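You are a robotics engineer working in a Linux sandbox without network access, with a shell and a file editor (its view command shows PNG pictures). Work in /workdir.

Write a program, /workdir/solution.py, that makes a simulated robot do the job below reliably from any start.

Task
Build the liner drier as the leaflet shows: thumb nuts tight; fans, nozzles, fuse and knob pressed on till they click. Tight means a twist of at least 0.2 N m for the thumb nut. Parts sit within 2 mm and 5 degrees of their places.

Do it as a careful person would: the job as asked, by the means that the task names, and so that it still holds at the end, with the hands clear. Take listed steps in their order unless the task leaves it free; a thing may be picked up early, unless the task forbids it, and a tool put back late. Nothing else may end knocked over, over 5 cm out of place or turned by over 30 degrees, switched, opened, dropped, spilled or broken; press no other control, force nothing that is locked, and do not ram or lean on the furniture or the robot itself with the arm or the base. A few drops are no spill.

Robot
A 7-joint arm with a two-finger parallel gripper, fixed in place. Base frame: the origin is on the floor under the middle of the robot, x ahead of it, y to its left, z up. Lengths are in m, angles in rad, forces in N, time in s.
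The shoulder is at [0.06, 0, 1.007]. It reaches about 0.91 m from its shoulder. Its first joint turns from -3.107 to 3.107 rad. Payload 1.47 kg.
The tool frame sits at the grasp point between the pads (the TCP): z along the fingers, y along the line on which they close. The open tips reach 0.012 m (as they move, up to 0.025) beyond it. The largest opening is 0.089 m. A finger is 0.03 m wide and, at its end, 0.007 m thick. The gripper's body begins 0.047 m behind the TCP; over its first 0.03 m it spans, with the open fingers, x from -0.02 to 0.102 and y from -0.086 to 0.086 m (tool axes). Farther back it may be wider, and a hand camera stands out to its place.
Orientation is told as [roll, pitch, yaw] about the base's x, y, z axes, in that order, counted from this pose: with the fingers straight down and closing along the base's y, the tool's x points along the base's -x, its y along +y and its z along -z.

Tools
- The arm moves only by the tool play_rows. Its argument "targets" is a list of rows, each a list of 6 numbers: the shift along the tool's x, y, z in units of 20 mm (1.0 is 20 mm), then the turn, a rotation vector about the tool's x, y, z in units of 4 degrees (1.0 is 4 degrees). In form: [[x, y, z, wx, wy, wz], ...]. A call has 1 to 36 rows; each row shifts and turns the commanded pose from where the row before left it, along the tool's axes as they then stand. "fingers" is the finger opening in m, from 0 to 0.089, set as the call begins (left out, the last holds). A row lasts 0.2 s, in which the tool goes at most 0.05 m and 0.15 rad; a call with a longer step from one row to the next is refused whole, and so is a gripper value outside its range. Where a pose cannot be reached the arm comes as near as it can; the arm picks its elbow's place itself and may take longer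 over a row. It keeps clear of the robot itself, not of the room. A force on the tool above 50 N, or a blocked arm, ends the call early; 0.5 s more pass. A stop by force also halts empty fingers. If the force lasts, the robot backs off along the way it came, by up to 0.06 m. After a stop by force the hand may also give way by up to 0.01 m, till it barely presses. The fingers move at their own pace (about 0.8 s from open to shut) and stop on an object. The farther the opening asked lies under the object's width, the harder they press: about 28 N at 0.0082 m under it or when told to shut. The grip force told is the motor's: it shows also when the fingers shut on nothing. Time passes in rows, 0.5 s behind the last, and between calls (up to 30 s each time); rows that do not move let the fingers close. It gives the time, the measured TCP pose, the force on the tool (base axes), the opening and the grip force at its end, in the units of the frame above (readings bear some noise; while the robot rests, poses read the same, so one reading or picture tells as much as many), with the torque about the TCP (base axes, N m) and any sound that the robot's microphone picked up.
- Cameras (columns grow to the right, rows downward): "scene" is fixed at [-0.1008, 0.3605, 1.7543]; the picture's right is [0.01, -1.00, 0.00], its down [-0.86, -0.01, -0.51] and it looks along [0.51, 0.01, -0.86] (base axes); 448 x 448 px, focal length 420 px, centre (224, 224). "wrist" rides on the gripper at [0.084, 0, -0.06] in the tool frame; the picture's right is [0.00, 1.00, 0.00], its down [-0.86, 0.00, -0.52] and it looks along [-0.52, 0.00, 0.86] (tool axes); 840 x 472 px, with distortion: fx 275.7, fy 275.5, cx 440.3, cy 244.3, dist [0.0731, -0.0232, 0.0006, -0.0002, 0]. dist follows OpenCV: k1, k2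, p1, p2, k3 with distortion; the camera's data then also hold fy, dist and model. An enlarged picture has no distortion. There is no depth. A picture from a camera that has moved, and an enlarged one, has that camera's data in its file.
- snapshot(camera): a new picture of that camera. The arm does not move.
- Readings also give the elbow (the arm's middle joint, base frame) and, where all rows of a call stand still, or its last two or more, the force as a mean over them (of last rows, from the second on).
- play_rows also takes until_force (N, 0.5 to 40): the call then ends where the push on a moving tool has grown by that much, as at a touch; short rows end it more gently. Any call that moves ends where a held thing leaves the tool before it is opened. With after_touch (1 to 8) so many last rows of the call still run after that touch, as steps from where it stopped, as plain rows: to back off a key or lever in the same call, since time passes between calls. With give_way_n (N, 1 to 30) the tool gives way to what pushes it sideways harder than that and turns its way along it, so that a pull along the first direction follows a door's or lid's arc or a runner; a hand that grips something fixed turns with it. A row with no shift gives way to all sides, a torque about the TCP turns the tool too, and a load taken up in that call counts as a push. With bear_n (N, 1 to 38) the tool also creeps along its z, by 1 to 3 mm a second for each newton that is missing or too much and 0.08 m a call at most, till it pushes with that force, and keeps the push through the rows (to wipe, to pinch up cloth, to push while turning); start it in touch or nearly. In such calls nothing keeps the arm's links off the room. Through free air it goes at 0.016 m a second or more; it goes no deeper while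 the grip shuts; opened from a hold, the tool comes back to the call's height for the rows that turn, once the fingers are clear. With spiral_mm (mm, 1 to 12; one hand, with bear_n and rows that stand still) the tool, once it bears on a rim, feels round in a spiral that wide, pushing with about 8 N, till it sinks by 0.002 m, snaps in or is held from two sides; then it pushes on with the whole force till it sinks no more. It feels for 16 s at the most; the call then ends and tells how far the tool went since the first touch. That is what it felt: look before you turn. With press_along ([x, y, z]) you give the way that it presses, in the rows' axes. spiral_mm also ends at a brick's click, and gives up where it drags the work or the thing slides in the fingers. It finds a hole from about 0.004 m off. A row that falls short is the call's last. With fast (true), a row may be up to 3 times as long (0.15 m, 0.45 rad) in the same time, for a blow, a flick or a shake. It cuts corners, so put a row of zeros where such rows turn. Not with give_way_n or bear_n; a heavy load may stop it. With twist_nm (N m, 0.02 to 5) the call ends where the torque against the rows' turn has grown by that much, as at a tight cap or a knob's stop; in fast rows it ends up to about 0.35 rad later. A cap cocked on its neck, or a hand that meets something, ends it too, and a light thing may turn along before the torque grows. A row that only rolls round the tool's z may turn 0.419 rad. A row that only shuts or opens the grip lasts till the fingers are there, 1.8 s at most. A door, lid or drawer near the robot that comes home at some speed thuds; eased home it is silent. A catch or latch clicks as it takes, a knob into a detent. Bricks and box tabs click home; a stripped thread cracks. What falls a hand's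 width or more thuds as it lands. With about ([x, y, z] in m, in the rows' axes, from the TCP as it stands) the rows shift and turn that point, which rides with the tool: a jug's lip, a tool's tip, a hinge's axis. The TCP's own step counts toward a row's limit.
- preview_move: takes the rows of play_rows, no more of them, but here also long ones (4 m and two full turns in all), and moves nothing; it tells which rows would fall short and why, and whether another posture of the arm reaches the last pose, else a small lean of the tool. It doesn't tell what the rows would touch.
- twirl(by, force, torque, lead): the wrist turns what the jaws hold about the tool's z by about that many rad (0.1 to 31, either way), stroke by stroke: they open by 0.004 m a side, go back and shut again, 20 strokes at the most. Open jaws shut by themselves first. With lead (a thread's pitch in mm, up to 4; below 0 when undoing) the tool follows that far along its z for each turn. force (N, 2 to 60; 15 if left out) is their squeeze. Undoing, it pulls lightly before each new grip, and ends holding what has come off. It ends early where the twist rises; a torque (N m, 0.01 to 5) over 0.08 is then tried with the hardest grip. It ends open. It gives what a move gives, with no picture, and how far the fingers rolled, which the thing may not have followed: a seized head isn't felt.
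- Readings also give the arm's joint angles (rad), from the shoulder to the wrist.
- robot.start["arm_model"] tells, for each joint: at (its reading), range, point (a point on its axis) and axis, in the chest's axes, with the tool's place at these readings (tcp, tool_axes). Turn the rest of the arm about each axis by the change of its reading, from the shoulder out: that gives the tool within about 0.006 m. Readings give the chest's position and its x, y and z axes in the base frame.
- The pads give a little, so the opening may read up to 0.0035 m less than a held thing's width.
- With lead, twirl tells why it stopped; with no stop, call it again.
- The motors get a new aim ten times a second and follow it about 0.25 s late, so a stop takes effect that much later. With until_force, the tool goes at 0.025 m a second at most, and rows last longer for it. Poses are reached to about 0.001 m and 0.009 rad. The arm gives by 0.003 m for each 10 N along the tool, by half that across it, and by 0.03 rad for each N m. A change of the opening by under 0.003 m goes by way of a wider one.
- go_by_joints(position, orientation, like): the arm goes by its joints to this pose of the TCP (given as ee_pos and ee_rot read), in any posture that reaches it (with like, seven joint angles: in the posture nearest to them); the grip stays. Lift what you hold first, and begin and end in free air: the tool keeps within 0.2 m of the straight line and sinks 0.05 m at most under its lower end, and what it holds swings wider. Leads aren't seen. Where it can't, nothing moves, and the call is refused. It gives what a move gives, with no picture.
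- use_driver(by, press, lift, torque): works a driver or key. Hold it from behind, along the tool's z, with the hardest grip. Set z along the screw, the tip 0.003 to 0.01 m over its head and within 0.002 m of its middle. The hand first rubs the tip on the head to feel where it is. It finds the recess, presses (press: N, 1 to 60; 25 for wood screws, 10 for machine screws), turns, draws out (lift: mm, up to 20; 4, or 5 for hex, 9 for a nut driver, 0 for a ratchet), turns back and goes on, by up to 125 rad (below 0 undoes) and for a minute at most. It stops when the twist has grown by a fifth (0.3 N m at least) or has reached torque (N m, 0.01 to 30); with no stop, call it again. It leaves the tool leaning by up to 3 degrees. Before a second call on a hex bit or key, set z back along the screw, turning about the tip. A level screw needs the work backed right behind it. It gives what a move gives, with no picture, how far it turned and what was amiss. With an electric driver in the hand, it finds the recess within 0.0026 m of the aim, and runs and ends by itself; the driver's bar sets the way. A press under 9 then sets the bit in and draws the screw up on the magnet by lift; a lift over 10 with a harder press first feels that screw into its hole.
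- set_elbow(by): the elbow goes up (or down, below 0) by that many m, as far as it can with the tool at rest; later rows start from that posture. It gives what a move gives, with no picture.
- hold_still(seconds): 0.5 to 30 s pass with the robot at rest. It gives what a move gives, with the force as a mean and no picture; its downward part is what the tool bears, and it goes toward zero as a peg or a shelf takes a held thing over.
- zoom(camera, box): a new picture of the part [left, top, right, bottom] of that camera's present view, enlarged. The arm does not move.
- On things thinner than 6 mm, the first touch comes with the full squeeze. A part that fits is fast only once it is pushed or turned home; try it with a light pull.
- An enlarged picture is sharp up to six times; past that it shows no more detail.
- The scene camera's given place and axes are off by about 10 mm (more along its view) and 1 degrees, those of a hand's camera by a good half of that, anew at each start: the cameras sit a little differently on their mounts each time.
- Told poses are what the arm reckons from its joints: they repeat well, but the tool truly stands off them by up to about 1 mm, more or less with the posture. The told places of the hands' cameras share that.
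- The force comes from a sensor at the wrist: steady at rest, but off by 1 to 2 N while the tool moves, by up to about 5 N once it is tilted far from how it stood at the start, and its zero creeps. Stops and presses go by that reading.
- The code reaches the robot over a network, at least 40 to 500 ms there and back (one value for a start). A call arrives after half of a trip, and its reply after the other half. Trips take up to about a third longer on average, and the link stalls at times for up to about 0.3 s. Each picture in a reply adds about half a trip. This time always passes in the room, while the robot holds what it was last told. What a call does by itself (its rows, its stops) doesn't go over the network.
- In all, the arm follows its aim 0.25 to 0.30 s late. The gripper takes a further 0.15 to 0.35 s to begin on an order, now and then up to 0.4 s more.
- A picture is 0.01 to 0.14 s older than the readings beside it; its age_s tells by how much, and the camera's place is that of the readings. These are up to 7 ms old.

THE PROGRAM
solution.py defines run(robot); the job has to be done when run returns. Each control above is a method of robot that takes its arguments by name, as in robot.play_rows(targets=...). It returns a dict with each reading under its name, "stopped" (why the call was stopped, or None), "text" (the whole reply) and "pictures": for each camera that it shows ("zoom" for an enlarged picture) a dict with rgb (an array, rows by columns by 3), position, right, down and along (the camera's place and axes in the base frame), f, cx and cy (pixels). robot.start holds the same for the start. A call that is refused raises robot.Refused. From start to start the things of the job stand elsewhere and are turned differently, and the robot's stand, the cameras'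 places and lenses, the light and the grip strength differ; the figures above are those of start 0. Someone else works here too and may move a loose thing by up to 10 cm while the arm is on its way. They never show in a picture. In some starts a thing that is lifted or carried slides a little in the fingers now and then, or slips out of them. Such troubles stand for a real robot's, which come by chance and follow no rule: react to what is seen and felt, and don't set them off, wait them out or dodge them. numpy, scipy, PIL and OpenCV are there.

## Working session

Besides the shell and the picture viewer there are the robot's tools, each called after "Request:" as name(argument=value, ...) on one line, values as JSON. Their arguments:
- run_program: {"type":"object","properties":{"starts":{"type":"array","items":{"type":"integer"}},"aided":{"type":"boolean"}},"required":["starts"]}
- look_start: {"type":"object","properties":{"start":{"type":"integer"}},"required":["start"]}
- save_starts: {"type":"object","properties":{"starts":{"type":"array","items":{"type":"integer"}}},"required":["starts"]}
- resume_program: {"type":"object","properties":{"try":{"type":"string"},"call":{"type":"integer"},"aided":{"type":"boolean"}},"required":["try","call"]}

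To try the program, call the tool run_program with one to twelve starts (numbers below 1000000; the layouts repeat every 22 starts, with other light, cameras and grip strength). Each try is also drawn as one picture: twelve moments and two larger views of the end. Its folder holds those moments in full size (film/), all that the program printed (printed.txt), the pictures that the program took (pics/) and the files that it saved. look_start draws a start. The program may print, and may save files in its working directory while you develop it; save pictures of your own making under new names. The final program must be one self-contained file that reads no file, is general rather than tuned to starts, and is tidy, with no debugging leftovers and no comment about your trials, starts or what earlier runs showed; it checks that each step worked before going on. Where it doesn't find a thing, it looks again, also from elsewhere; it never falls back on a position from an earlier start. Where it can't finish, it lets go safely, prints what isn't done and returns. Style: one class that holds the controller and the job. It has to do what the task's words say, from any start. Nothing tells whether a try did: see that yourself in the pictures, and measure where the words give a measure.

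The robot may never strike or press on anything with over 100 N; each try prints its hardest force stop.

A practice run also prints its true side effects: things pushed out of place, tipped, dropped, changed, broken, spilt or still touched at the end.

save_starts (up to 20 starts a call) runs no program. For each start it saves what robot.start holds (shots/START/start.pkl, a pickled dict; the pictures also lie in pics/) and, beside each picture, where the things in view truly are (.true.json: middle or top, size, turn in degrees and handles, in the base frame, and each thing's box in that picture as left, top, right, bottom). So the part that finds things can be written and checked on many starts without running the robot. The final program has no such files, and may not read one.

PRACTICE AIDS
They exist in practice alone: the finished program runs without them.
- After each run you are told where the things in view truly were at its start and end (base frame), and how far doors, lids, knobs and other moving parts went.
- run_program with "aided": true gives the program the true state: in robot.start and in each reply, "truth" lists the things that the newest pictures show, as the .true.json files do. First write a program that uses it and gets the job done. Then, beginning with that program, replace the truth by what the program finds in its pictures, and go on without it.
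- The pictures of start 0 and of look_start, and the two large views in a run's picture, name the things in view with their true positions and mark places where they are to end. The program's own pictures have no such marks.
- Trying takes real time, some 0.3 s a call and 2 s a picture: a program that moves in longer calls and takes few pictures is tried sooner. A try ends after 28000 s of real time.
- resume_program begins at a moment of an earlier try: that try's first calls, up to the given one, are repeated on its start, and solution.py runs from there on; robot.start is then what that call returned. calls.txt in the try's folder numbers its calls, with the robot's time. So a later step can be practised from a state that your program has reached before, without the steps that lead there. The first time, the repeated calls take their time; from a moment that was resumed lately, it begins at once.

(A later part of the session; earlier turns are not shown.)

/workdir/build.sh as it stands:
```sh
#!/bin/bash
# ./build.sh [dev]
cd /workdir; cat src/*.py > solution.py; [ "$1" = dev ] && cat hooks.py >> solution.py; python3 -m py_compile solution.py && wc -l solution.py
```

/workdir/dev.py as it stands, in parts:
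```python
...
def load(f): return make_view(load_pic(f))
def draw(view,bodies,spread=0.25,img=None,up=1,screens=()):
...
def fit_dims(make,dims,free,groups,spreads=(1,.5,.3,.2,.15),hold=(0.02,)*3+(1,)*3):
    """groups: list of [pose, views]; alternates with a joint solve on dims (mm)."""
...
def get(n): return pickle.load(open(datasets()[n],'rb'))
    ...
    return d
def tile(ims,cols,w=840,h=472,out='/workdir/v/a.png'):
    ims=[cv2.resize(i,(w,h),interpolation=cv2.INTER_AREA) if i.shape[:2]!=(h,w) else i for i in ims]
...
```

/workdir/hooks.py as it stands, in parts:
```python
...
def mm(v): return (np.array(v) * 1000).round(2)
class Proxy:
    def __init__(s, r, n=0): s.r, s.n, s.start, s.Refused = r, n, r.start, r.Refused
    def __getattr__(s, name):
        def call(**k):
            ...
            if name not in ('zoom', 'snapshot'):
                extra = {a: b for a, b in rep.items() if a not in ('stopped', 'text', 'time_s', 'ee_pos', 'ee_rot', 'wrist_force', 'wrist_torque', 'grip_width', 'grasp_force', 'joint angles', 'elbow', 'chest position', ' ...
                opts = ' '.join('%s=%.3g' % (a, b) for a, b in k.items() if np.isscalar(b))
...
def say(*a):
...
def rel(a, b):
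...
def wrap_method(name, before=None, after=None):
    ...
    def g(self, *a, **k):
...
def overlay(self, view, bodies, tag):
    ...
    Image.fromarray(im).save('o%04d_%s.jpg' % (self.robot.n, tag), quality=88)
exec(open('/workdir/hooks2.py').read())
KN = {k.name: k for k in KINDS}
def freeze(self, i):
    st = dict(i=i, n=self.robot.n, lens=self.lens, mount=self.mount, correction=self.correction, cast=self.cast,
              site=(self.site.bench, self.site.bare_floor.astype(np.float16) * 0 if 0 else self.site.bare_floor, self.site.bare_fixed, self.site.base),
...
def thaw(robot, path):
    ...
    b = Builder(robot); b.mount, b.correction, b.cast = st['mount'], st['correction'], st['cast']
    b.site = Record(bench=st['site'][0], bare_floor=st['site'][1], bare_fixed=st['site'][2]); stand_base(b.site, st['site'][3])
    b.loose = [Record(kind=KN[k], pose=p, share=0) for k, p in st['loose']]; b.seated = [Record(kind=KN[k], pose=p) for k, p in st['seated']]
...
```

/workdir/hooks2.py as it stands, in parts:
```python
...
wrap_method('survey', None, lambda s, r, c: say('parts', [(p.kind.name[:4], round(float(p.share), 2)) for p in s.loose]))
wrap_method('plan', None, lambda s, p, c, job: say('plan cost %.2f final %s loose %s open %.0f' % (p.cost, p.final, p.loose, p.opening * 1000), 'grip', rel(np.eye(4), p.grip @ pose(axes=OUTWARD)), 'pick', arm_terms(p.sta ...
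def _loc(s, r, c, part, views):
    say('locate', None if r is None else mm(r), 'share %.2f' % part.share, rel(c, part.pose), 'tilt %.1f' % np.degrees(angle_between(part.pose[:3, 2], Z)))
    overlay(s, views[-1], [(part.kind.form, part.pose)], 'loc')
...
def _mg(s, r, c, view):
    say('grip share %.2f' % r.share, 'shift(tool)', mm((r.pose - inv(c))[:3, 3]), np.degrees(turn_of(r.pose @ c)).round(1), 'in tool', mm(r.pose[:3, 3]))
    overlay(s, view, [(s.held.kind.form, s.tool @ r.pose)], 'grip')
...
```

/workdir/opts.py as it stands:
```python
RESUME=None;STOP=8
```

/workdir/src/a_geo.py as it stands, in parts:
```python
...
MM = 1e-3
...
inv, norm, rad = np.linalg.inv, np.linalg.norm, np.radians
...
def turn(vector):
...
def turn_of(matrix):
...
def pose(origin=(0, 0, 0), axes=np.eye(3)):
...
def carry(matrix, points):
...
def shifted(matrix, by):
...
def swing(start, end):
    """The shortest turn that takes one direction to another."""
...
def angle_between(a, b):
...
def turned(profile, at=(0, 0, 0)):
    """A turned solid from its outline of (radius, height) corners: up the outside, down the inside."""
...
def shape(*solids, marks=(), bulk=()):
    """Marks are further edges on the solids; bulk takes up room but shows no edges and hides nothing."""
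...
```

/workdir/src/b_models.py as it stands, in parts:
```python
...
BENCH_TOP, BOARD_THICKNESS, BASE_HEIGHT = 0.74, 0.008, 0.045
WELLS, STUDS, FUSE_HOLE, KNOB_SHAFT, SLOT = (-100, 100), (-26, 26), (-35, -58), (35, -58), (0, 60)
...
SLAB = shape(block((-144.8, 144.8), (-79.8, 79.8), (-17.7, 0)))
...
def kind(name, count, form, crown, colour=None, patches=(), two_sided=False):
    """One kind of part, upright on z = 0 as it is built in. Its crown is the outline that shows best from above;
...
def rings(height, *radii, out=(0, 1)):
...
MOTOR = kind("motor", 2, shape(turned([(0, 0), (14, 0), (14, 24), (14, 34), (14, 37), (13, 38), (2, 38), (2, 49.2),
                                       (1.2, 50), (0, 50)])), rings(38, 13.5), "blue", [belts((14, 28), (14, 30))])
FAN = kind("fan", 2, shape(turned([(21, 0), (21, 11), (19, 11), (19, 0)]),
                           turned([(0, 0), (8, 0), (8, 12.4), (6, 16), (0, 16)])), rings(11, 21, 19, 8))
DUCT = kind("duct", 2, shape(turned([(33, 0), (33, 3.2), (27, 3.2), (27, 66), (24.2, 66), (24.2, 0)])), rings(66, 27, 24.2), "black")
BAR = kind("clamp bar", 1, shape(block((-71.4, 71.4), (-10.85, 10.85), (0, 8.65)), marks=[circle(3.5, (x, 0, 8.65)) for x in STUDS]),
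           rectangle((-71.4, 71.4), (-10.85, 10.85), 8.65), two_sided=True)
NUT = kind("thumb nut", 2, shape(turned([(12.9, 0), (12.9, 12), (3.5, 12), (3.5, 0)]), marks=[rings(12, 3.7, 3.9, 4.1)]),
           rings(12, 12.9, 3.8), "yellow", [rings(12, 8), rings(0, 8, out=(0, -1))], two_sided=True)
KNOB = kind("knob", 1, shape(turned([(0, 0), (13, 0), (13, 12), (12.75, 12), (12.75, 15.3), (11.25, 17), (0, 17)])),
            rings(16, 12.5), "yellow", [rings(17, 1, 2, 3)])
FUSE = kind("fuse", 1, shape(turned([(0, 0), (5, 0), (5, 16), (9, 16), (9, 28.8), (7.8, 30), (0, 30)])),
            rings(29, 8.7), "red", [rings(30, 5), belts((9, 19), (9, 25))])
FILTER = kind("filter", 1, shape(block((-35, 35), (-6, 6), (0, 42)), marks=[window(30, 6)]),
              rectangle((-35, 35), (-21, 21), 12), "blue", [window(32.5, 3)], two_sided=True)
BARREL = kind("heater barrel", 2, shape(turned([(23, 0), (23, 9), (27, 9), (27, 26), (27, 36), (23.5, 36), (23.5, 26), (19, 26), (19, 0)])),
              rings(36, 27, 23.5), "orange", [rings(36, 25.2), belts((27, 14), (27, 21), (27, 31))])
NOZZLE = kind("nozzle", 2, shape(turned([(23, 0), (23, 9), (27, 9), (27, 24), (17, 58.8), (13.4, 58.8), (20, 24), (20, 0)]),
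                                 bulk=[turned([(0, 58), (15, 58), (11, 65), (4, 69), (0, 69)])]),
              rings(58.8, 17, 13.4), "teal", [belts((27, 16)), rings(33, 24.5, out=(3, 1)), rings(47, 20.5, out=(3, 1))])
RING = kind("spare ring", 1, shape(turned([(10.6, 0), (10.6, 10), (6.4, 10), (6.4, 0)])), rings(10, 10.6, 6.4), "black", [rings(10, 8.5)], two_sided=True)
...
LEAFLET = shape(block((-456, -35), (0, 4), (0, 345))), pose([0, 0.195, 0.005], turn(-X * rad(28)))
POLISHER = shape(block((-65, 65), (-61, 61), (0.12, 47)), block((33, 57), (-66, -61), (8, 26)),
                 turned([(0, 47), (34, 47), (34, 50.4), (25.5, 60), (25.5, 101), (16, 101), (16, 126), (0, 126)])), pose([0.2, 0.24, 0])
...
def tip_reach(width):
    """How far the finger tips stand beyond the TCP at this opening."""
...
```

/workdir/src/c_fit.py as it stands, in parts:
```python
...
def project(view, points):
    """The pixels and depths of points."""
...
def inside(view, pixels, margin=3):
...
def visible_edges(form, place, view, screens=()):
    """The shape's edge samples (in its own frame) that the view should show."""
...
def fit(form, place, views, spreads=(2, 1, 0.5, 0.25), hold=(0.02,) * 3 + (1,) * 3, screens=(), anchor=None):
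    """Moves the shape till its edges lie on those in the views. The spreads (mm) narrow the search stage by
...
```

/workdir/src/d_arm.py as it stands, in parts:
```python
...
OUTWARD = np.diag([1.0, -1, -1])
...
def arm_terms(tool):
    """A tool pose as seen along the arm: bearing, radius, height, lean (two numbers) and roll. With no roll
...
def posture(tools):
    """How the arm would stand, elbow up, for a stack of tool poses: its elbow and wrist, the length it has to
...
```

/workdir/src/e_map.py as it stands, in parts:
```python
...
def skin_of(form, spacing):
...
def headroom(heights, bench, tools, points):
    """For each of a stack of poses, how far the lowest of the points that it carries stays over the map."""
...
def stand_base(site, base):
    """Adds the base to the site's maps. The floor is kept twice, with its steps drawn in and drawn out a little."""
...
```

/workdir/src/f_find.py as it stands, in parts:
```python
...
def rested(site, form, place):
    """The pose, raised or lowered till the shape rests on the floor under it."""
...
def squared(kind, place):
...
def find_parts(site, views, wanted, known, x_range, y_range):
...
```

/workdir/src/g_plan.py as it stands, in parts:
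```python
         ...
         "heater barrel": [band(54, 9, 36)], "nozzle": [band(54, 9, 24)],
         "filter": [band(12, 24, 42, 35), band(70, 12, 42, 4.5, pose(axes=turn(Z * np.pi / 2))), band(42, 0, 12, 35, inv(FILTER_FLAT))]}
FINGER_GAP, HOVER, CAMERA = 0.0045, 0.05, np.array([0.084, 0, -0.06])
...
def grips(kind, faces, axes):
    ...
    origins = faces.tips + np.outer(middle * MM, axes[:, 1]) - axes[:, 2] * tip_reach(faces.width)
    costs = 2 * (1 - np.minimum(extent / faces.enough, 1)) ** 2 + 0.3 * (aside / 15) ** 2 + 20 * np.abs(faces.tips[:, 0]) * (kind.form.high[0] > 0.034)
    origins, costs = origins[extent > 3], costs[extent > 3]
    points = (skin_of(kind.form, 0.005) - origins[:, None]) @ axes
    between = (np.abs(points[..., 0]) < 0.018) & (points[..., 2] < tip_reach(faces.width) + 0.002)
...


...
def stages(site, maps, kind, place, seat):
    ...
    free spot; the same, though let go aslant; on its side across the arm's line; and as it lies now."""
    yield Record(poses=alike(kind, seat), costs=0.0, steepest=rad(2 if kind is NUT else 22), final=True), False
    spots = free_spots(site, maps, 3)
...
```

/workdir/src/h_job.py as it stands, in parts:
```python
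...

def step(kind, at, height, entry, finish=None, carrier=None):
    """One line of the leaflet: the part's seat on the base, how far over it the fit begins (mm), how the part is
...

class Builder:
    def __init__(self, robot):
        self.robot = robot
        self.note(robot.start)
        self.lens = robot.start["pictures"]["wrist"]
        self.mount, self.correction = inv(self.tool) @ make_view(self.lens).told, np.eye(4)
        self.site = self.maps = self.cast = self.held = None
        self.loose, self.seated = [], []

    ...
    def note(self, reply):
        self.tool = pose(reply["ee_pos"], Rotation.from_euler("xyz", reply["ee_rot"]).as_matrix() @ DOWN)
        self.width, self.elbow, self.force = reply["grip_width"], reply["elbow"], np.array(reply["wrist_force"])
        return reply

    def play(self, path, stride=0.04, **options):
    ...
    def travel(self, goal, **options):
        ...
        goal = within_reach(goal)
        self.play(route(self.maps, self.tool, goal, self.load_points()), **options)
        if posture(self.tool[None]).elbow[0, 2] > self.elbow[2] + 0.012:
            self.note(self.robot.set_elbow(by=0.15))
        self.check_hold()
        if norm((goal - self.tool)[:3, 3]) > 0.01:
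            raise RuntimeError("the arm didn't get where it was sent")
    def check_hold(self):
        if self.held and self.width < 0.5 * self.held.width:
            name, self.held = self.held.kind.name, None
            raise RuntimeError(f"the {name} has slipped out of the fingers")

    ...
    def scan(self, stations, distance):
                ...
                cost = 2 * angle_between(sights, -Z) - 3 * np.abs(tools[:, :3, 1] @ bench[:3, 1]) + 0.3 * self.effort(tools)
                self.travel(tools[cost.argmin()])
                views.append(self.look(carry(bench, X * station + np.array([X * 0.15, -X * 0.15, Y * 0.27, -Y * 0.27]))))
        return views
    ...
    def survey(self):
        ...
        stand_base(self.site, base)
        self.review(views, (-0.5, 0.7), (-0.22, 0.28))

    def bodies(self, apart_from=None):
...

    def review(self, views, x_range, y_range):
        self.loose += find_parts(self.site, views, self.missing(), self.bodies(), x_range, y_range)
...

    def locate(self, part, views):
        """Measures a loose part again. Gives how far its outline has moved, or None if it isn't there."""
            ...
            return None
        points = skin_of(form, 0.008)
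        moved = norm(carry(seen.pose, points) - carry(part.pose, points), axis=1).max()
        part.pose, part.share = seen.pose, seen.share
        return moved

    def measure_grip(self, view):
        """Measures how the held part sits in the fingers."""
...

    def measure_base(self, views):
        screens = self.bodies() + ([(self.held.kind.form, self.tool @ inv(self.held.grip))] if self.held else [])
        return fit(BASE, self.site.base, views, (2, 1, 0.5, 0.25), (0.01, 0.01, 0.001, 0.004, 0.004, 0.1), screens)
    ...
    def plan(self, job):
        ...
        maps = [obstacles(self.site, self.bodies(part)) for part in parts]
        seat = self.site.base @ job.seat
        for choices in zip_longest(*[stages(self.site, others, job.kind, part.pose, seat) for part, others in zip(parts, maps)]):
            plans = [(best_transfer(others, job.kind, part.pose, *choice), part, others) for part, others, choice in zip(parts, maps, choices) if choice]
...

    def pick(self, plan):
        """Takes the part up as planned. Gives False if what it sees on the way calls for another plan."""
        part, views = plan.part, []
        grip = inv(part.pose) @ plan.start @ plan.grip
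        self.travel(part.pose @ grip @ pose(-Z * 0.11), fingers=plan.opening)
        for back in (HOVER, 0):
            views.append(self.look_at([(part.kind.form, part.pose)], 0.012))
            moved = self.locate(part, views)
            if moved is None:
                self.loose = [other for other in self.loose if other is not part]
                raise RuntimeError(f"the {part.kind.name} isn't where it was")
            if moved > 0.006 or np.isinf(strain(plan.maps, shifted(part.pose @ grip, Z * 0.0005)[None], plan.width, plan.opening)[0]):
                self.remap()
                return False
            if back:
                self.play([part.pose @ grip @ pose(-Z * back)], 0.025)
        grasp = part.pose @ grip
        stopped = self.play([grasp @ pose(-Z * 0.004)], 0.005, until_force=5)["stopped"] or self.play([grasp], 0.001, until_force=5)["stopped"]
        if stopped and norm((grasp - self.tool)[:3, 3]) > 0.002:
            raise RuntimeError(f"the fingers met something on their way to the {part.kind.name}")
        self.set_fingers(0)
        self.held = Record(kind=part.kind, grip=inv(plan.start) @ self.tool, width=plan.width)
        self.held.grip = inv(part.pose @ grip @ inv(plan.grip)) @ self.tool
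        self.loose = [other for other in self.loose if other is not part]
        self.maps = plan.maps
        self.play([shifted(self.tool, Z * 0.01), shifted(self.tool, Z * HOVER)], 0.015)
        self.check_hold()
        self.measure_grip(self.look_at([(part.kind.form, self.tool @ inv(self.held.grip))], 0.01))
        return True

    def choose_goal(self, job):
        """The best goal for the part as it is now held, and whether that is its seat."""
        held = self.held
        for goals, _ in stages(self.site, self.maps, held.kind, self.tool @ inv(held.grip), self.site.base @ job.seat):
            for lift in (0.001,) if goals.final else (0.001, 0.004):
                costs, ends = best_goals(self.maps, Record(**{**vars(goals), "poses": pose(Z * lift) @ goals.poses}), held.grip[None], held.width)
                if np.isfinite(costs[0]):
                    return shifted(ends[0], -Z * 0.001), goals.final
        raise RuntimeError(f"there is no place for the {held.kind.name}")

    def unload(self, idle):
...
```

```bash
cd /workdir && R=runs/014_start31 && ls $R | grep -E "o0(16|19|20|25|26|27)" | tr '\n' ' '; cat > m.py <<'E'
import sys,glob,numpy as np,cv2
from PIL import Image
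# m.py run cols pattern...
R=sorted(glob.glob('/workdir/runs/%s*'%sys.argv[1]))[-1]; cols=int(sys.argv[2])
fs=[f for p in sys.argv[3:] for f in sorted(glob.glob(R+'/'+p))]
w=min(840,1500//cols); h=w*472//840; ims=[]
for f in fs:
    im=cv2.resize(np.array(Image.open(f).convert('RGB')),(w,h),interpolation=cv2.INTER_AREA); cv2.putText(im,f.split('/')[-1][:14],(4,16),0,.5,(255,255,0),1); ims.append(im)
while len(ims)%cols: ims.append(np.zeros_like(ims[0]))
Image.fromarray(np.vstack([np.hstack(ims[i:i+cols]) for i in range(0,len(ims),cols)])).save('/workdir/v/a.png'); print(len(fs))
E
python3 m.py 014 2 'o016*grip*' 'o020*insp*' 'o025*grip*' 'o027*insp*' 'o011*grip*' | tail -1
```

```text
o0160_loc.jpg o0165_grip.jpg o0168_base.jpg o0168_grip.jpg o0191_base.jpg o0191_grip.jpg o0200_base.jpg o0200_insp.jpg o0202_loc.jpg o0204_loc.jpg o0209_grip.jpg o0250_loc.jpg o0255_grip.jpg o0258_base.jpg o0258_grip.jpg o0271_base.jpg o0271_insp.jpg 7
```

View /workdir/v/a.png

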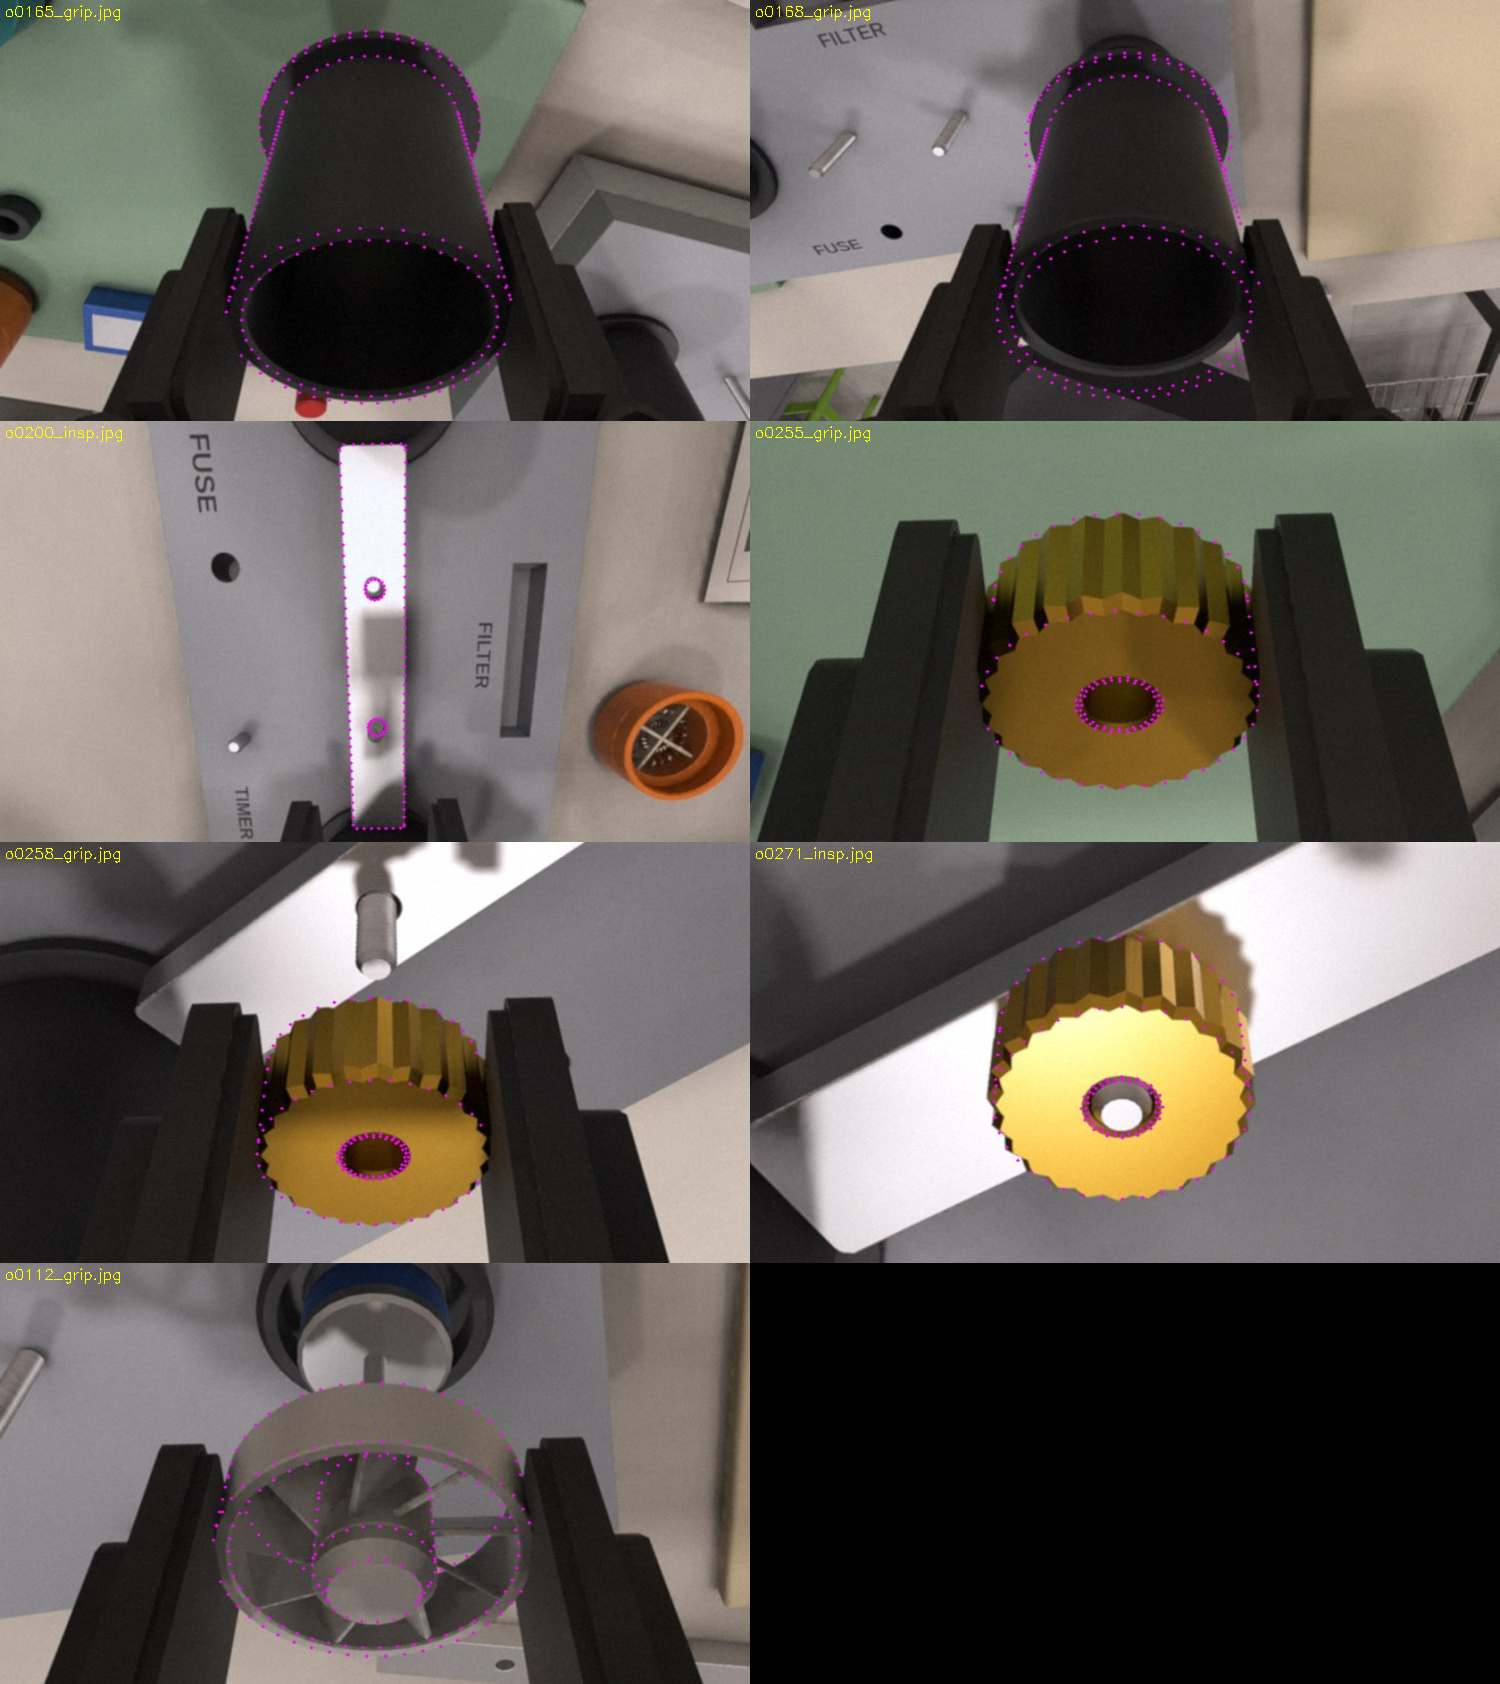

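```bash
cd /workdir && ls runs/014_start31/pics | tail -6 | tr '\n' ' '; cat >> dev.py <<'E'
import gzip
def runviews(r):
    R=sorted(glob.glob('/workdir/runs/%s*'%r))[-1]; st=pickle.load(gzip.open(sorted(glob.glob(R+'/state*'))[-1]))
    calls=[int(l.split()[0]) for l in open(R+'/calls.txt') if 'zoom' in l]; fs=sorted(glob.glob(R+'/pics/*zoom*.png'))
    calls=calls[len(calls)-len(fs):]
    class V:
        def __getitem__(s,n):
            v=load(fs[calls.index(n)]); v.camera=v.told@st['correction']; v.cast=st['cast']; v.tool=v.told@inv(st['mount']); return v
    return V(),st
E
cat > t24.py <<'E'
from dev import *
V,st=runviews('014')
def make(a,b,c,d,e,h):
    return shape(turned([(a,0),(b,c),(b,12-d),(e,12),(h,12),(h,0)]))
G=[]
for ns,p in (((202,204),(0.57,0.069,0.748)),((248,250),(0.2043,0.5846,0.748))):
    vs=[V[n] for n in ns]; r=fit(NUT.form,pose(p),vs,(3,2,1,.5,.3),(0.01,.01,1e-3,1e-3,1e-3,1e-3)); print(r.pose[:3,3],r.share); G.append([r.pose,vs])
D=fit_dims(make,dict(a=12.4,b=13.1,c=1,d=1,e=12.4,h=3.5),['a','b','d','e','h'],G,(.6,.4,.3,.25),(0.02,.02,.0003,1e-3,1e-3,1e-3))
f=make(**D); tile([draw(v,[(f,g[0])],.25) for g in G for v in g[1]],2,700,393)
E
python3 t24.py
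```

```text
298_zoom.json 298_zoom.png 313_zoom.json 313_zoom.png 314_zoom.json 314_zoom.png [0.5693 0.0683 0.7476] 0.6035805317274222
[0.2042 0.5839 0.7489] 0.6251591427337435
{'a': (13.0, 0.11), 'b': (13.33, 0.05), 'd': (1.01, 0.18), 'e': (12.3, 0.07), 'h': (3.39, 0.08)}
```

View /workdir/v/a.png

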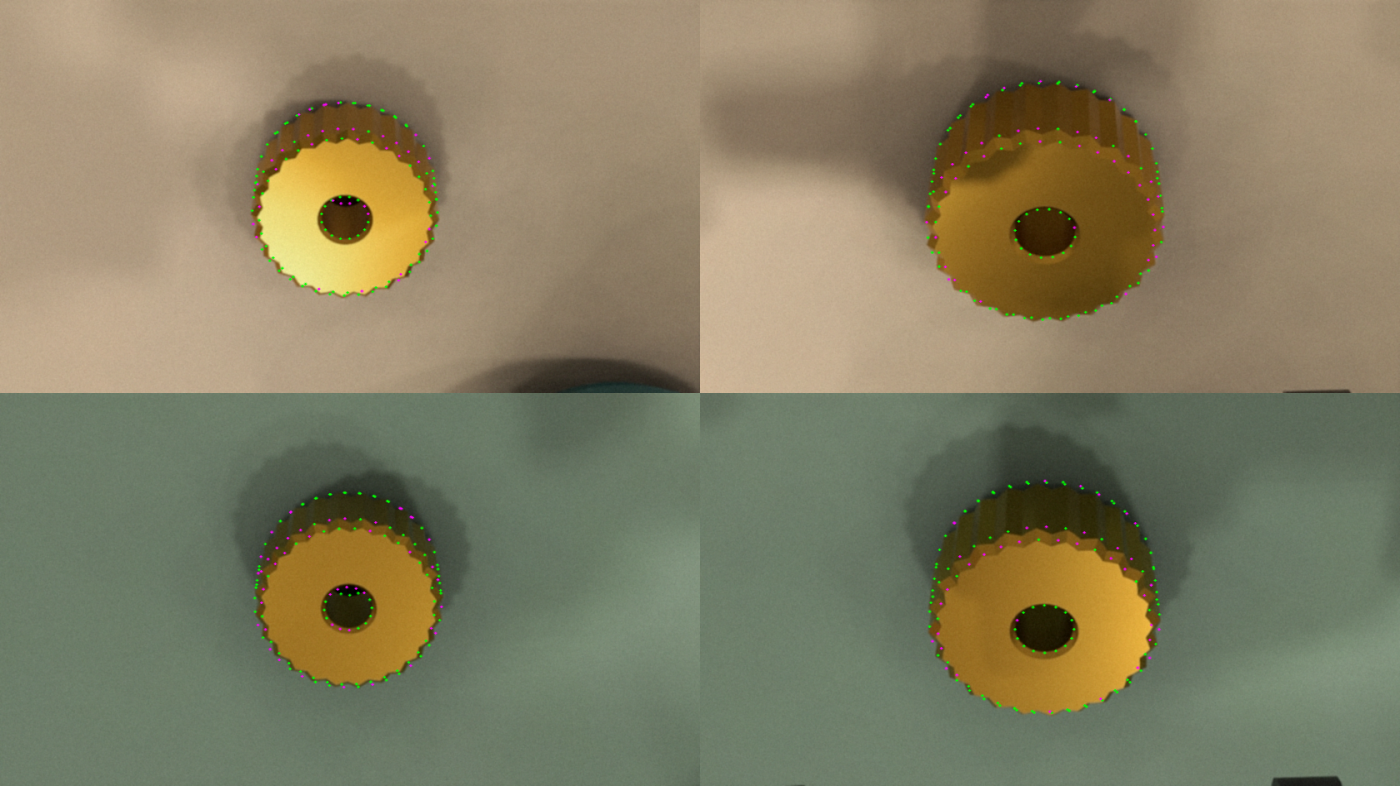

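```bash
cd /workdir && python3 - <<'E'
s=open('src/b_models.py').read()
s=s.replace('shape(turned([(12.9, 0), (12.9, 12), (3.5, 12), (3.5, 0)]), marks=[rings(12, 3.7, 3.9, 4.1)])','shape(turned([(13.1, 0), (13.25, 11), (12.3, 12), (4.1, 12), (3.3, 11.2), (3.3, 0)]), marks=[rings(12, 4.05)])')
open('src/b_models.py','w').write(s)
s=open('src/g_plan.py').read()
s=s.replace('''    costs = 2 * (1 - np.minimum(extent / faces.enough, 1)) ** 2 + 0.3 * (aside / 15) ** 2 + 20 * np.abs(faces.tips[:, 0]) * (kind.form.high[0] > 0.034)
''','''    costs = 2 * (1 - np.minimum(extent / faces.enough, 1)) ** 2 + 0.3 * (aside / 15) ** 2
    costs += 0.3 * (1 - np.minimum((depth * touch).max(axis=(1, 2)) / 26, 1)) + (0 if kind.round else 20 * np.abs(faces.tips[:, 0]))
''')
s=s.replace("steepest=rad(2 if kind is NUT else 22)","steepest=rad(4 if kind is NUT else 22)")
s=s.replace('"filter": [band(12, 24, 42, 35)','"filter": [band(12, 18, 42, 35)')
open('src/g_plan.py','w').write(s)

s=open('src/h_job.py').read()
a=s.index('def step(kind'); b=s.index('class Builder')
s=s[:a]+'''def step(kind, at, height, entry, finish=None, carrier=None, short=0):
    """One line of the leaflet: the part's seat on the base, how far over it the fit begins (mm), how the part is made
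    fast, the kind of part that it goes onto, and how far over its seat the fingers leave it to slide or be screwed on."""
    return Record(kind=kind, seat=pose(np.r_[at, height] * MM), entry=entry * MM, finish=finish, carrier=carrier, short=short * MM)


STEPS = [*[step(MOTOR, (x, 0), -17.7, 17.7, short=7) for x in WELLS],
         *[step(FAN, (x, 0), 20.3, 12, "click", MOTOR) for x in WELLS],
         *[step(DUCT, (x, 0), 0, 7.8) for x in WELLS],
         step(BAR, (0, 0), 4, 22.2),
         *[step(NUT, (x, 0), 12.8, 13.4, "screw", short=5) for x in STUDS],
         step(KNOB, KNOB_SHAFT, 0.5, 11.6, "click"), step(FUSE, FUSE_HOLE, -16, 16, "click"), step(FILTER, SLOT, -17.7, 17.7),
         *[step(BARREL, (x, 0), 57, 9, None, DUCT) for x in WELLS],
         *[step(NOZZLE, (x, 0), 84, 9, "click", BARREL) for x in WELLS]]
GIVE = np.array([0.15, 0.15, 0.3]) * MM
NUT_TORQUE, NUT_PITCH = 0.3, 1.0


'''+s[b:]
s=s.replace('''        self.robot = robot
        self.note(robot.start)
''','''        self.robot, self.heard = robot, ""
        self.note(robot.start)
''')
s=s.replace('''        self.site = self.maps = self.cast = self.held = None
''','''        self.site = self.maps = self.cast = self.held = self.lost_near = None
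''')
s=s.replace('''np.array(reply["wrist_force"])
        return reply''','''np.array(reply["wrist_force"])
        self.heard += str(reply.get("heard", ""))
        return reply''')
s=s.replace('''        self.play(route(self.maps, self.tool, goal, self.load_points()), **options)
        if posture(self.tool[None]).elbow[0, 2] > self.elbow[2] + 0.012:
            self.note(self.robot.set_elbow(by=0.15))
        self.check_hold()
''','''        self.play(route(self.maps, self.tool, goal, self.load_points()), **options)
        self.check_hold()
        if posture(self.tool[None]).elbow[0, 2] > self.elbow[2] + 0.012:
            self.note(self.robot.set_elbow(by=0.15))
''')
s=s.replace('''            name, self.held = self.held.kind.name, None
            raise RuntimeError(f"the {name} has slipped out of the fingers")''','''            self.lost_near, self.held = self.tool[:3, 3], None
            raise RuntimeError("the part has slipped out of the fingers")''')
a=s.index('    def review(self'); b=s.index('    def locate(self')
s=s[:a]+'''    def review(self, views, around=None):
        """Strikes off the loose parts that the views show to be gone, and looks in them for all that are missing."""
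        for part in list(self.loose):
            form, screens = part.kind.form, self.bodies(part) + [(SLAB, self.site.base), *self.site.tall]
            clear = [view for view in views if inside(view, project(view, carry(part.pose, skin_of(form, 0.008)))[0]).all()
                     and len(visible_edges(form, part.pose, view, screens)) > 0.4 * len(form.edges)]
            if clear and max(fit(form, part.pose, [view], (1.5, 0.8, 0.5), (0.002,) * 3 + (0.1,) * 3, screens).share for view in clear) < 0.27:
                self.forget(part)
        area = [(-0.5, 0.7), (-0.22, 0.28)] if around is None else [(middle - 0.22, middle + 0.22) for middle in carry(inv(self.site.bench), around)[:2]]
        if any(self.missing().values()):
            self.loose += find_parts(self.site, views, self.missing(), self.bodies(), *area)
        self.remap()

    def forget(self, part):
        self.loose = [other for other in self.loose if other is not part]
        self.lost_near = part.pose[:3, 3]

    def search(self):
        """Looks for the missing parts: from three sides where one was last seen, then all over the bench."""
        def complete():
            return not any(count for name, count in self.missing().items() if name != RING.name)

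        views, used, around = [], [], self.lost_near
        if around is not None and not complete():
            around = np.r_[around[:2], BENCH_TOP]
            tools, sights = self.viewpoints(around, 0.33, (0.15, 0.35))
            for _ in range(3 if len(tools) else 0):
                cost = 0.3 * self.effort(tools) + 2 * np.abs(angle_between(sights, -Z) - 0.3 * bool(used))
                choice = (cost + sum(3 * np.maximum(0.45 - angle_between(sights, sight), 0) for sight in used)).argmin()
                used.append(sights[choice])
                self.travel(tools[choice], fingers=0.089)
                views.append(self.look_around(around, 0.17))
                if len(views) > 1:
                    self.review(views, around)
                if complete():
                    break
        for stations, distance in ((np.linspace(-0.43, 0.6, 9), 0.4), (np.linspace(-0.47, 0.68, 12), 0.33)):
            if not complete():
                self.review(self.scan(stations, distance))
        self.lost_near = None

'''+s[b:]
s=s.replace("        self.review(views, (-0.5, 0.7), (-0.22, 0.28))\n","        self.review(views)\n        self.search()\n")
s=s.replace("                self.travel(tools[cost.argmin()])\n","                self.travel(tools[cost.argmin()], fingers=0.089)\n")
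s=s.replace('''        points = skin_of(form, 0.008)
        moved = norm(carry(seen.pose, points) - carry(part.pose, points), axis=1).max()
''','''        points = np.array([form.low, form.high]) * (Z if part.kind.round else 1)
        moved = norm(carry(seen.pose, points) - carry(part.pose, points), axis=1).max()
''')
a=s.index('    def measure_grip(self'); b=s.index('    def measure_base(self')
s=s[:a]+'''    def held_body(self):
        return self.held.kind.form, self.tool @ inv(self.held.grip)

    def measure_grip(self, view):
        """Measures how the held part sits in the fingers, in which it may have slid or swung."""
        held, form, place = self.held, self.held.kind.form, inv(self.held.grip)
        view = Record(**{**vars(view), "camera": inv(self.tool) @ view.camera, "screens": [(screen, np.eye(4)) for screen, _ in view.screens]})
        pads, down = Z * (tip_reach(held.width) - 0.006), -self.tool[2, :3] * [1, 0, 1]
        guesses = [pose(pads + down * slide) @ pose(axes=turn(Y * angle)) @ pose(-pads) @ place
                   for slide in (0, 0.004, 0.008, 0.012, -0.004) for angle in rad([0, -12, 12, -25, 25])]
        hold = np.array([0.001, 0.0005, 0.001, 0.02, 0.03, 0.02]) * (1 if held.exact else 8)
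        rough = sorted((fit(form, guess, [view], (2, 1), 2 * hold) for guess in guesses), key=lambda result: -result.share)
        same, *others = [fit(form, guess, [view], (1, 0.5, 0.25, 0.15), hold) for guess in [place] + [result.pose for result in rough[:3]]]
        best = max(others, key=lambda result: result.share)
        seen = best if best.share > 1.15 * same.share else same
        held.grip = inv(seen.pose)
        return seen

'''+s[b:]
s=s.replace("([(self.held.kind.form, self.tool @ inv(self.held.grip))] if self.held else [])","([self.held_body()] if self.held else [])")
s=s.replace("        seat = self.site.base @ job.seat\n","        seat = self.site.base @ shifted(job.seat, Z * job.short)\n")
a=s.index('    def pick(self'); 
s=s[:a]+'''    def pick(self, plan):
        """Takes the part up as planned. Gives False if what it sees on the way calls for another plan."""
        part, views, count = plan.part, [], len(self.loose)
        variant = inv(part.pose) @ plan.start
        self.travel(plan.start @ plan.grip @ pose(-Z * 0.11), fingers=plan.opening)
        self.review([self.look_around(part.pose[:3, 3], 0.14)], part.pose[:3, 3])
        if self.lost_near is not None:
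            return False
        for back in (HOVER, 0):
            views.append(self.look_at([(part.kind.form, part.pose)], 0.012))
            moved = self.locate(part, views)
            grasp = part.pose @ variant @ plan.grip
            if moved is None:
                self.forget(part)
            if moved is None or moved > 0.006 or np.isinf(strain(plan.maps, shifted(grasp, Z * 0.0005)[None], plan.width, plan.opening)[0]):
                self.remap()
                return False
            if back:
                self.play([grasp @ pose(-Z * back)], 0.025)
        stopped = self.play([grasp @ pose(-Z * 0.004)], 0.005, until_force=5)["stopped"] or self.play([grasp], 0.001, until_force=5)["stopped"]
        self.forget(part)
        if not stopped or norm((grasp - self.tool)[:3, 3]) < 0.002:
            self.set_fingers(0)
        if abs(self.width - plan.width + 0.001) > (0.008 if plan.loose else 0.0035):
            self.open_and_leave(plan.opening)
            raise RuntimeError("the fingers didn't close on the part")
        self.held = Record(kind=part.kind, grip=inv(part.pose @ variant) @ self.tool, width=plan.width, exact=not plan.loose, tries=0)
        self.maps, self.lost_near = plan.maps, None
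        self.play([shifted(self.tool, Z * 0.01), shifted(self.tool, Z * HOVER)], 0.015)
        self.check_hold()
        self.measure_grip(self.look_at([self.held_body()], 0.012))
        return True

    def choose_goal(self, job):
        """The best goal for the part as it is now held, and whether that is its seat."""
        held, seat = self.held, self.site.base @ shifted(job.seat, Z * job.short)
        for goals, _ in list(stages(self.site, self.maps, held.kind, self.held_body()[1], seat))[held.tries > 2:]:
            for lift in (0.001,) if goals.final else (0.001, 0.005):
                costs, ends = best_goals(self.maps, Record(**{**vars(goals), "poses": pose(Z * lift) @ goals.poses}), held.grip[None], held.width)
                if np.isfinite(costs[0]):
                    return shifted(ends[0], -Z * 0.001), goals.final
        raise RuntimeError("there is no place to put the part")

    def unload(self, idle):
        """Backs off till the arm no longer presses."""
        for _ in range(2):
            push = (self.force - idle) @ self.tool[:3, :3]
            if norm(push) > 2.5:
                self.play([self.tool @ pose(push * GIVE)])

    def open_and_leave(self, opening):
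        self.set_fingers(opening)
        self.held = None
        self.play([self.tool @ pose(-Z * 0.01), self.tool @ pose(-Z * HOVER)], 0.015)

    def put_down(self, goal):
        """Sets the held part down on the bench."""
        held = self.held
        self.travel(shifted(goal, Z * 0.03) @ held.grip)
        self.measure_grip(self.look_at([self.held_body()], 0.012))
        tool, idle = goal @ held.grip, self.force
        if not self.play([shifted(tool, Z * 0.004)], 0.004, until_force=4)["stopped"]:
            self.play([shifted(tool, -Z * 0.001)], 0.001, until_force=3)
        self.check_hold()
        self.unload(idle)
        self.loose.append(Record(kind=held.kind, pose=rested(self.site, held.kind.form, squared(held.kind, self.held_body()[1]))))
        self.open_and_leave(min(self.width + 2 * FINGER_GAP + 0.002, 0.089))
        self.remap()

    def line_up(self, job, local):
        """Looks at the held part and at its goal on the base, and gives the goal's pose as it shows from here."""
        form, base = self.held.kind.form, self.site.base
        views = [self.look_at([(SLAB, base)], 0.005), self.look_at([self.held_body(), (form, shifted(base @ local, Z * (job.entry - job.short)))], 0.008)]
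        self.measure_grip(views[1])
        base = self.measure_base(views).pose
        goal = base @ local
        for part in self.seated:
            if part.kind is job.carrier and norm((part.pose - local)[:2, 3]) < 0.01:
                seen = fit(part.kind.form, base @ part.pose, views, (1, 0.5, 0.25), (0.001, 0.001, 1e-4, 0.003, 0.003, 0.01), [self.held_body(), (SLAB, base)])
                goal = shifted(goal, (seen.pose[:3, 3] - goal[:3, 3]) * [1, 1, 0])
        return goal

    def insert(self, job, goal):
        """Brings the held part into its fit, and presses it till it clicks if it is to. Gives whether that worked."""
        held, local, entry = self.held, inv(self.site.base) @ goal, job.entry - job.short
        clear = max(entry + 0.02, 0.012 - headroom(self.maps.near, self.site.bench, goal[None], skin_of(held.kind.form, 0.004))[0])
        held.tries, self.heard = held.tries + 1, ""
        self.travel(shifted(goal, Z * clear) @ held.grip)
        goal = self.line_up(job, local)
        tool = goal @ held.grip
        if norm(turn_of(tool @ inv(self.tool))) > 0.1 or np.isinf(strain(self.maps, shifted(tool, Z * 0.002)[None], held.width, round(held.width + 2 * FINGER_GAP, 3))[0]):
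            return False

        def gap():
            self.check_hold()
            return (self.held_body()[1] - goal)[2, 3]

        self.play([shifted(tool, Z * clear)])
        idle, down = self.force, (-tool[2, :3]).tolist()
        if not self.play([shifted(tool, Z * (entry + 0.002))], 0.004, until_force=4)["stopped"]:
            self.settle(shifted(tool, Z * (entry + 0.002)))
            self.play([shifted(tool, -Z * (0 if job.kind is MOTOR else 0.003))], 0.001, until_force=4)
        if abs(gap() - entry) < 0.004:
            self.play([self.tool] * 5, bear_n=8, spiral_mm=3, press_along=down)
        if gap() > 0.003:
            self.measure_grip(self.look_at([self.held_body()], 0.012))
        for force in (8, 12, 16) if job.finish == "click" and gap() < entry - 0.003 else ():
            if not self.heard:
                self.play([self.tool] * 6, bear_n=force, press_along=down)
        self.unload(idle)
        if self.heard if job.finish == "click" else gap() < 0.003:
            return True
        self.play([shifted(self.tool, Z * (max(entry - gap(), 0) + 0.005))], 0.005)
        return False

    def screw(self, nut):
        """Takes hold of the nut on its stud, high enough for the fingers to pass the ducts, and turns it tight."""
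        width = self.held.width
        self.set_fingers(width + 2 * FINGER_GAP)
        self.held = None
        self.settle(pose(nut[:3, 3] + Z * (0.004 + tip_reach(width)), swing(self.tool[:3, 2], -nut[:3, 2]) @ self.tool[:3, :3]))
        for _ in range(6):
            reply = self.note(self.robot.twirl(by=30, force=15, torque=NUT_TORQUE, lead=NUT_PITCH))
            if reply["stopped"]:
                break
        return "torque asked for" in str(reply["stopped"])

    def inspect(self, part):
        base = self.site.base
        views = [self.look_at([(SLAB, base)], 0.005), self.look_at([(part.kind.form, base @ part.pose)], 0.01)]
        base = self.measure_base(views).pose
        others = [(other.kind.form, base @ other.pose) for other in self.seated if other is not part] + [(SLAB, base)]
        return fit(part.kind.form, base @ part.pose, views, (3, 1.5, 0.8, 0.4, 0.2), (0.001, 0.001, 0.005, 0.05, 0.05, 0.05), others), base

    def attempt(self, job):
        """One move toward getting a step done. Gives whether it is done."""
        if not self.held:
            if self.lost_near is not None or not any(part.kind is job.kind for part in self.loose):
                self.search()
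            if not self.pick(self.plan(job)):
                return False
        goal, final = self.choose_goal(job)
        if not final:
            self.put_down(goal)
            return False
        if not self.insert(job, goal):
            return False
        if job.finish == "screw":
            self.screw(pose(np.r_[self.goal[:2, 3], self.held_body()[1][2, 3]], self.goal[:3, :3]))
        self.open_and_leave(max(self.width, BANDS[job.kind.name][0].width + 2 * FINGER_GAP))
        self.seated.append(Record(kind=job.kind, pose=shifted(inv(self.site.base) @ goal, -Z * job.short)))
        self.remap()
        self.inspect(self.seated[-1])
        return True

    def do(self, job):
        for _ in range(14):
            try:
                if self.attempt(job):
                    return True
            except (RuntimeError, self.robot.Refused) as trouble:
                print(f"{job.kind.name}: {trouble}")
        return False

    def build(self):
        self.survey()
        for job in STEPS:
            self.do(job)


def run(robot):
    Builder(robot).build()
'''
s=s.replace("        goal = self.line_up(job, local)\n","        goal = self.goal = self.line_up(job, local)\n")
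s=s.replace("part.pose, part.share = seen.pose, seen.share","part.pose, part.share = seen.pose, seen.share")
open('src/h_job.py','w').write(s)
s=open('hooks.py').read()
s=s.replace("'mean force', \"joints","'mean force', *[a for a in rep if a.startswith('stopped in')], \"joints")
s=s.replace("stand_base(b.site, st['site'][3])","stand_base(b.site, st['site'][3]); b.site.tall = [(f, p) for (f, _), p in zip((LEAFLET, POLISHER), st.get('tall', []))]")
s=s.replace("st = dict(i=i,","st = dict(tall=[p for f, p in self.site.tall], i=i,")
s=s.replace("class Proxy:","_print = print\ndef print(*a):\n    _print(*a); say('!!', *a)\nclass Proxy:")
open('hooks.py','w').write(s)
s=open('hooks2.py').read()
s=s.replace("'share %.2f' % part.share","'share %.2f' % getattr(part, 'share', 0)")
s=s.replace("say('plan cost %.2f final %s loose %s open %.0f' % (p.cost, p.final, p.loose, p.opening * 1000), 'grip', rel(np.eye(4), p.grip @ pose(axes=OUTWARD)), 'pick', arm_terms(p.start @ p.grip), 'goal', arm_terms(p.goal @ p.grip))","say('plan %.2f' % p.cost, 'final' * p.final, 'loose' * p.loose, 'grip', mm(p.grip[:3, 3]).round(), np.degrees(turn_of(p.grip @ pose(axes=OUTWARD))).round(), 'r%.2f' % arm_terms(p.start @ p.grip)[1])")
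s=s.replace(", 'in tool', mm(r.pose[:3, 3]))",")").replace("'shift(tool)', mm((r.pose - inv(c))[:3, 3])","mm((r.pose - inv(c))[:3, 3]).round(1)")
s+='''
def _rv(s, r, c, *a):
    gone = [p.kind.name for p in c if not any(p is q for q in s.loose)]; new = [(p.kind.name, round(float(p.share), 2), mm(p.pose[:3, 3]).round().tolist(), round(np.degrees(angle_between(p.pose[:3, 2], Z)))) for p in s.loose if not any(p is q for q in c)]
    if c and (gone or new or any(s.missing().values())):
        say('review gone', gone, 'new', new, 'missing', [k for k, v in s.missing().items() if v])
        overlay(s, a[0][-1], s.bodies(), 'rev')
wrap_method('review', lambda s, *a: list(s.loose), _rv)
'''
open('hooks2.py','w').write(s)
E
cat > L <<'E'
#!/bin/bash
# L [run] [pattern-to-drop]
R=$(ls -d /workdir/runs/${1}* | tail -1); cut -c1-${W:-210} $R/log.txt | grep -Ev "${2:-^(locate|base share|seat|parts)}"
E
chmod +x L; echo "RESUME=None;STOP=99" > opts.py; ./build.sh dev; OMP_NUM_THREADS=1 python3 t15.py 7 11 | cut -c1-330
```

```text
1531 solution.py
7 t1+11 b [0. 0.] [[-1.0, 195.0], [200.0, 240.0]] duc:0.63,0.59 hea:0.67,0.59 noz:0.62,0.50 fil:0.54 cla:0.67 fan:0.64,0.60 thu:0.53 36°/32,0.52 kno:0.66 fus:0.66 spa:0.77 mot:0.53,0.52
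11 t1+10 b [ 0. -0.] [[-2.0, 196.0], [198.0, 241.0]] duc:0.64,0.70 hea:0.59,0.64 noz:0.49,0.49 fil:0.56 cla:0.77 4°/0 fan:0.51,0.65 thu:0.51,0.48 e4 44°/40 kno:0.55 fus:0.59 spa:0.62 mot:0.54,0.47
```

Request:
run_program(starts=[9])

```text
start 9: the program ran to its end; ended at 878 s after 484 calls; force stops 1, the hardest at 50 N; side effects: none; picture: runs/015_start9/film.png
truly, at the start (base frame, m): liner drier base middle [0.364, 0.378, 0.775], turned -44.0 degrees; fan motor middle [-0.03, 0.491, 0.765], turned 10.0 degrees; air duct middle [0.251, 0.623, 0.781], turned -15.0 degrees; heater barrel middle [0.007, 0.584, 0.766], turned -57.0 degrees; fan motor middle [0.558, 0.149, 0.773], turned -74.0 degrees; air duct middle [0.581, 0.247, 0.781], turned 40.0 degrees; heater barrel middle [0.494, 0.45, 0.758], turned -163.0 degrees; clamp bar middle [0.324, 0.144, 0.744], turned -64.0 degrees; air filter middle [0.073, 0.525, 0.754], turned -41.0 degrees; fan middle [0.269, 0.295, 0.748], turned 156.0 degrees; nozzle middle [0.144, 0.717, 0.782], turned -19.0 degrees; thumb nut middle [0.014, 0.432, 0.746], turned -90.0 degrees; fan middle [0.14, 0.329, 0.748], turned 56.0 degrees; nozzle middle [0.515, 0.023, 0.782], turned 7.0 degrees; thumb nut middle [0.57, 0.069, 0.754], turned 39.0 degrees; timer knob middle [0.653, 0.091, 0.756], turned 123.0 degrees
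truly, at the end (base frame, m): liner drier base middle [0.361, 0.38, 0.775], turned -44.0 degrees; air duct middle [0.289, 0.449, 0.818], turned -19.0 degrees; heater barrel middle [0.29, 0.449, 0.861], turned -87.0 degrees; air duct middle [0.433, 0.311, 0.818], turned 70.0 degrees; heater barrel middle [0.432, 0.311, 0.861], turned -158.0 degrees; clamp bar middle [0.361, 0.38, 0.793], turned -44.0 degrees; air filter middle [-0.073, 0.567, 0.761], turned -155.0 degrees; nozzle middle [0.432, 0.311, 0.906], turned -70.0 degrees; thumb nut middle [0.343, 0.398, 0.81], turned -123.0 degrees; nozzle middle [0.289, 0.448, 0.907], turned 71.0 degrees; thumb nut middle [0.38, 0.362, 0.804], turned 27.0 degrees; timer knob middle [0.347, 0.314, 0.794], turned 156.0 degrees; fuse carrier middle [0.296, 0.362, 0.784], turned -153.0 degrees; spindle thumb nut middle [0.658, 0.375, 0.849], turned -45.0 degrees; clamp flange middle [0.658, 0.375, 0.837], turned -45.0 degrees; new pad middle [0.658, 0.375, 0.82], turned -45.0 degrees
heater barrel: the fingers didn't close on the part
```

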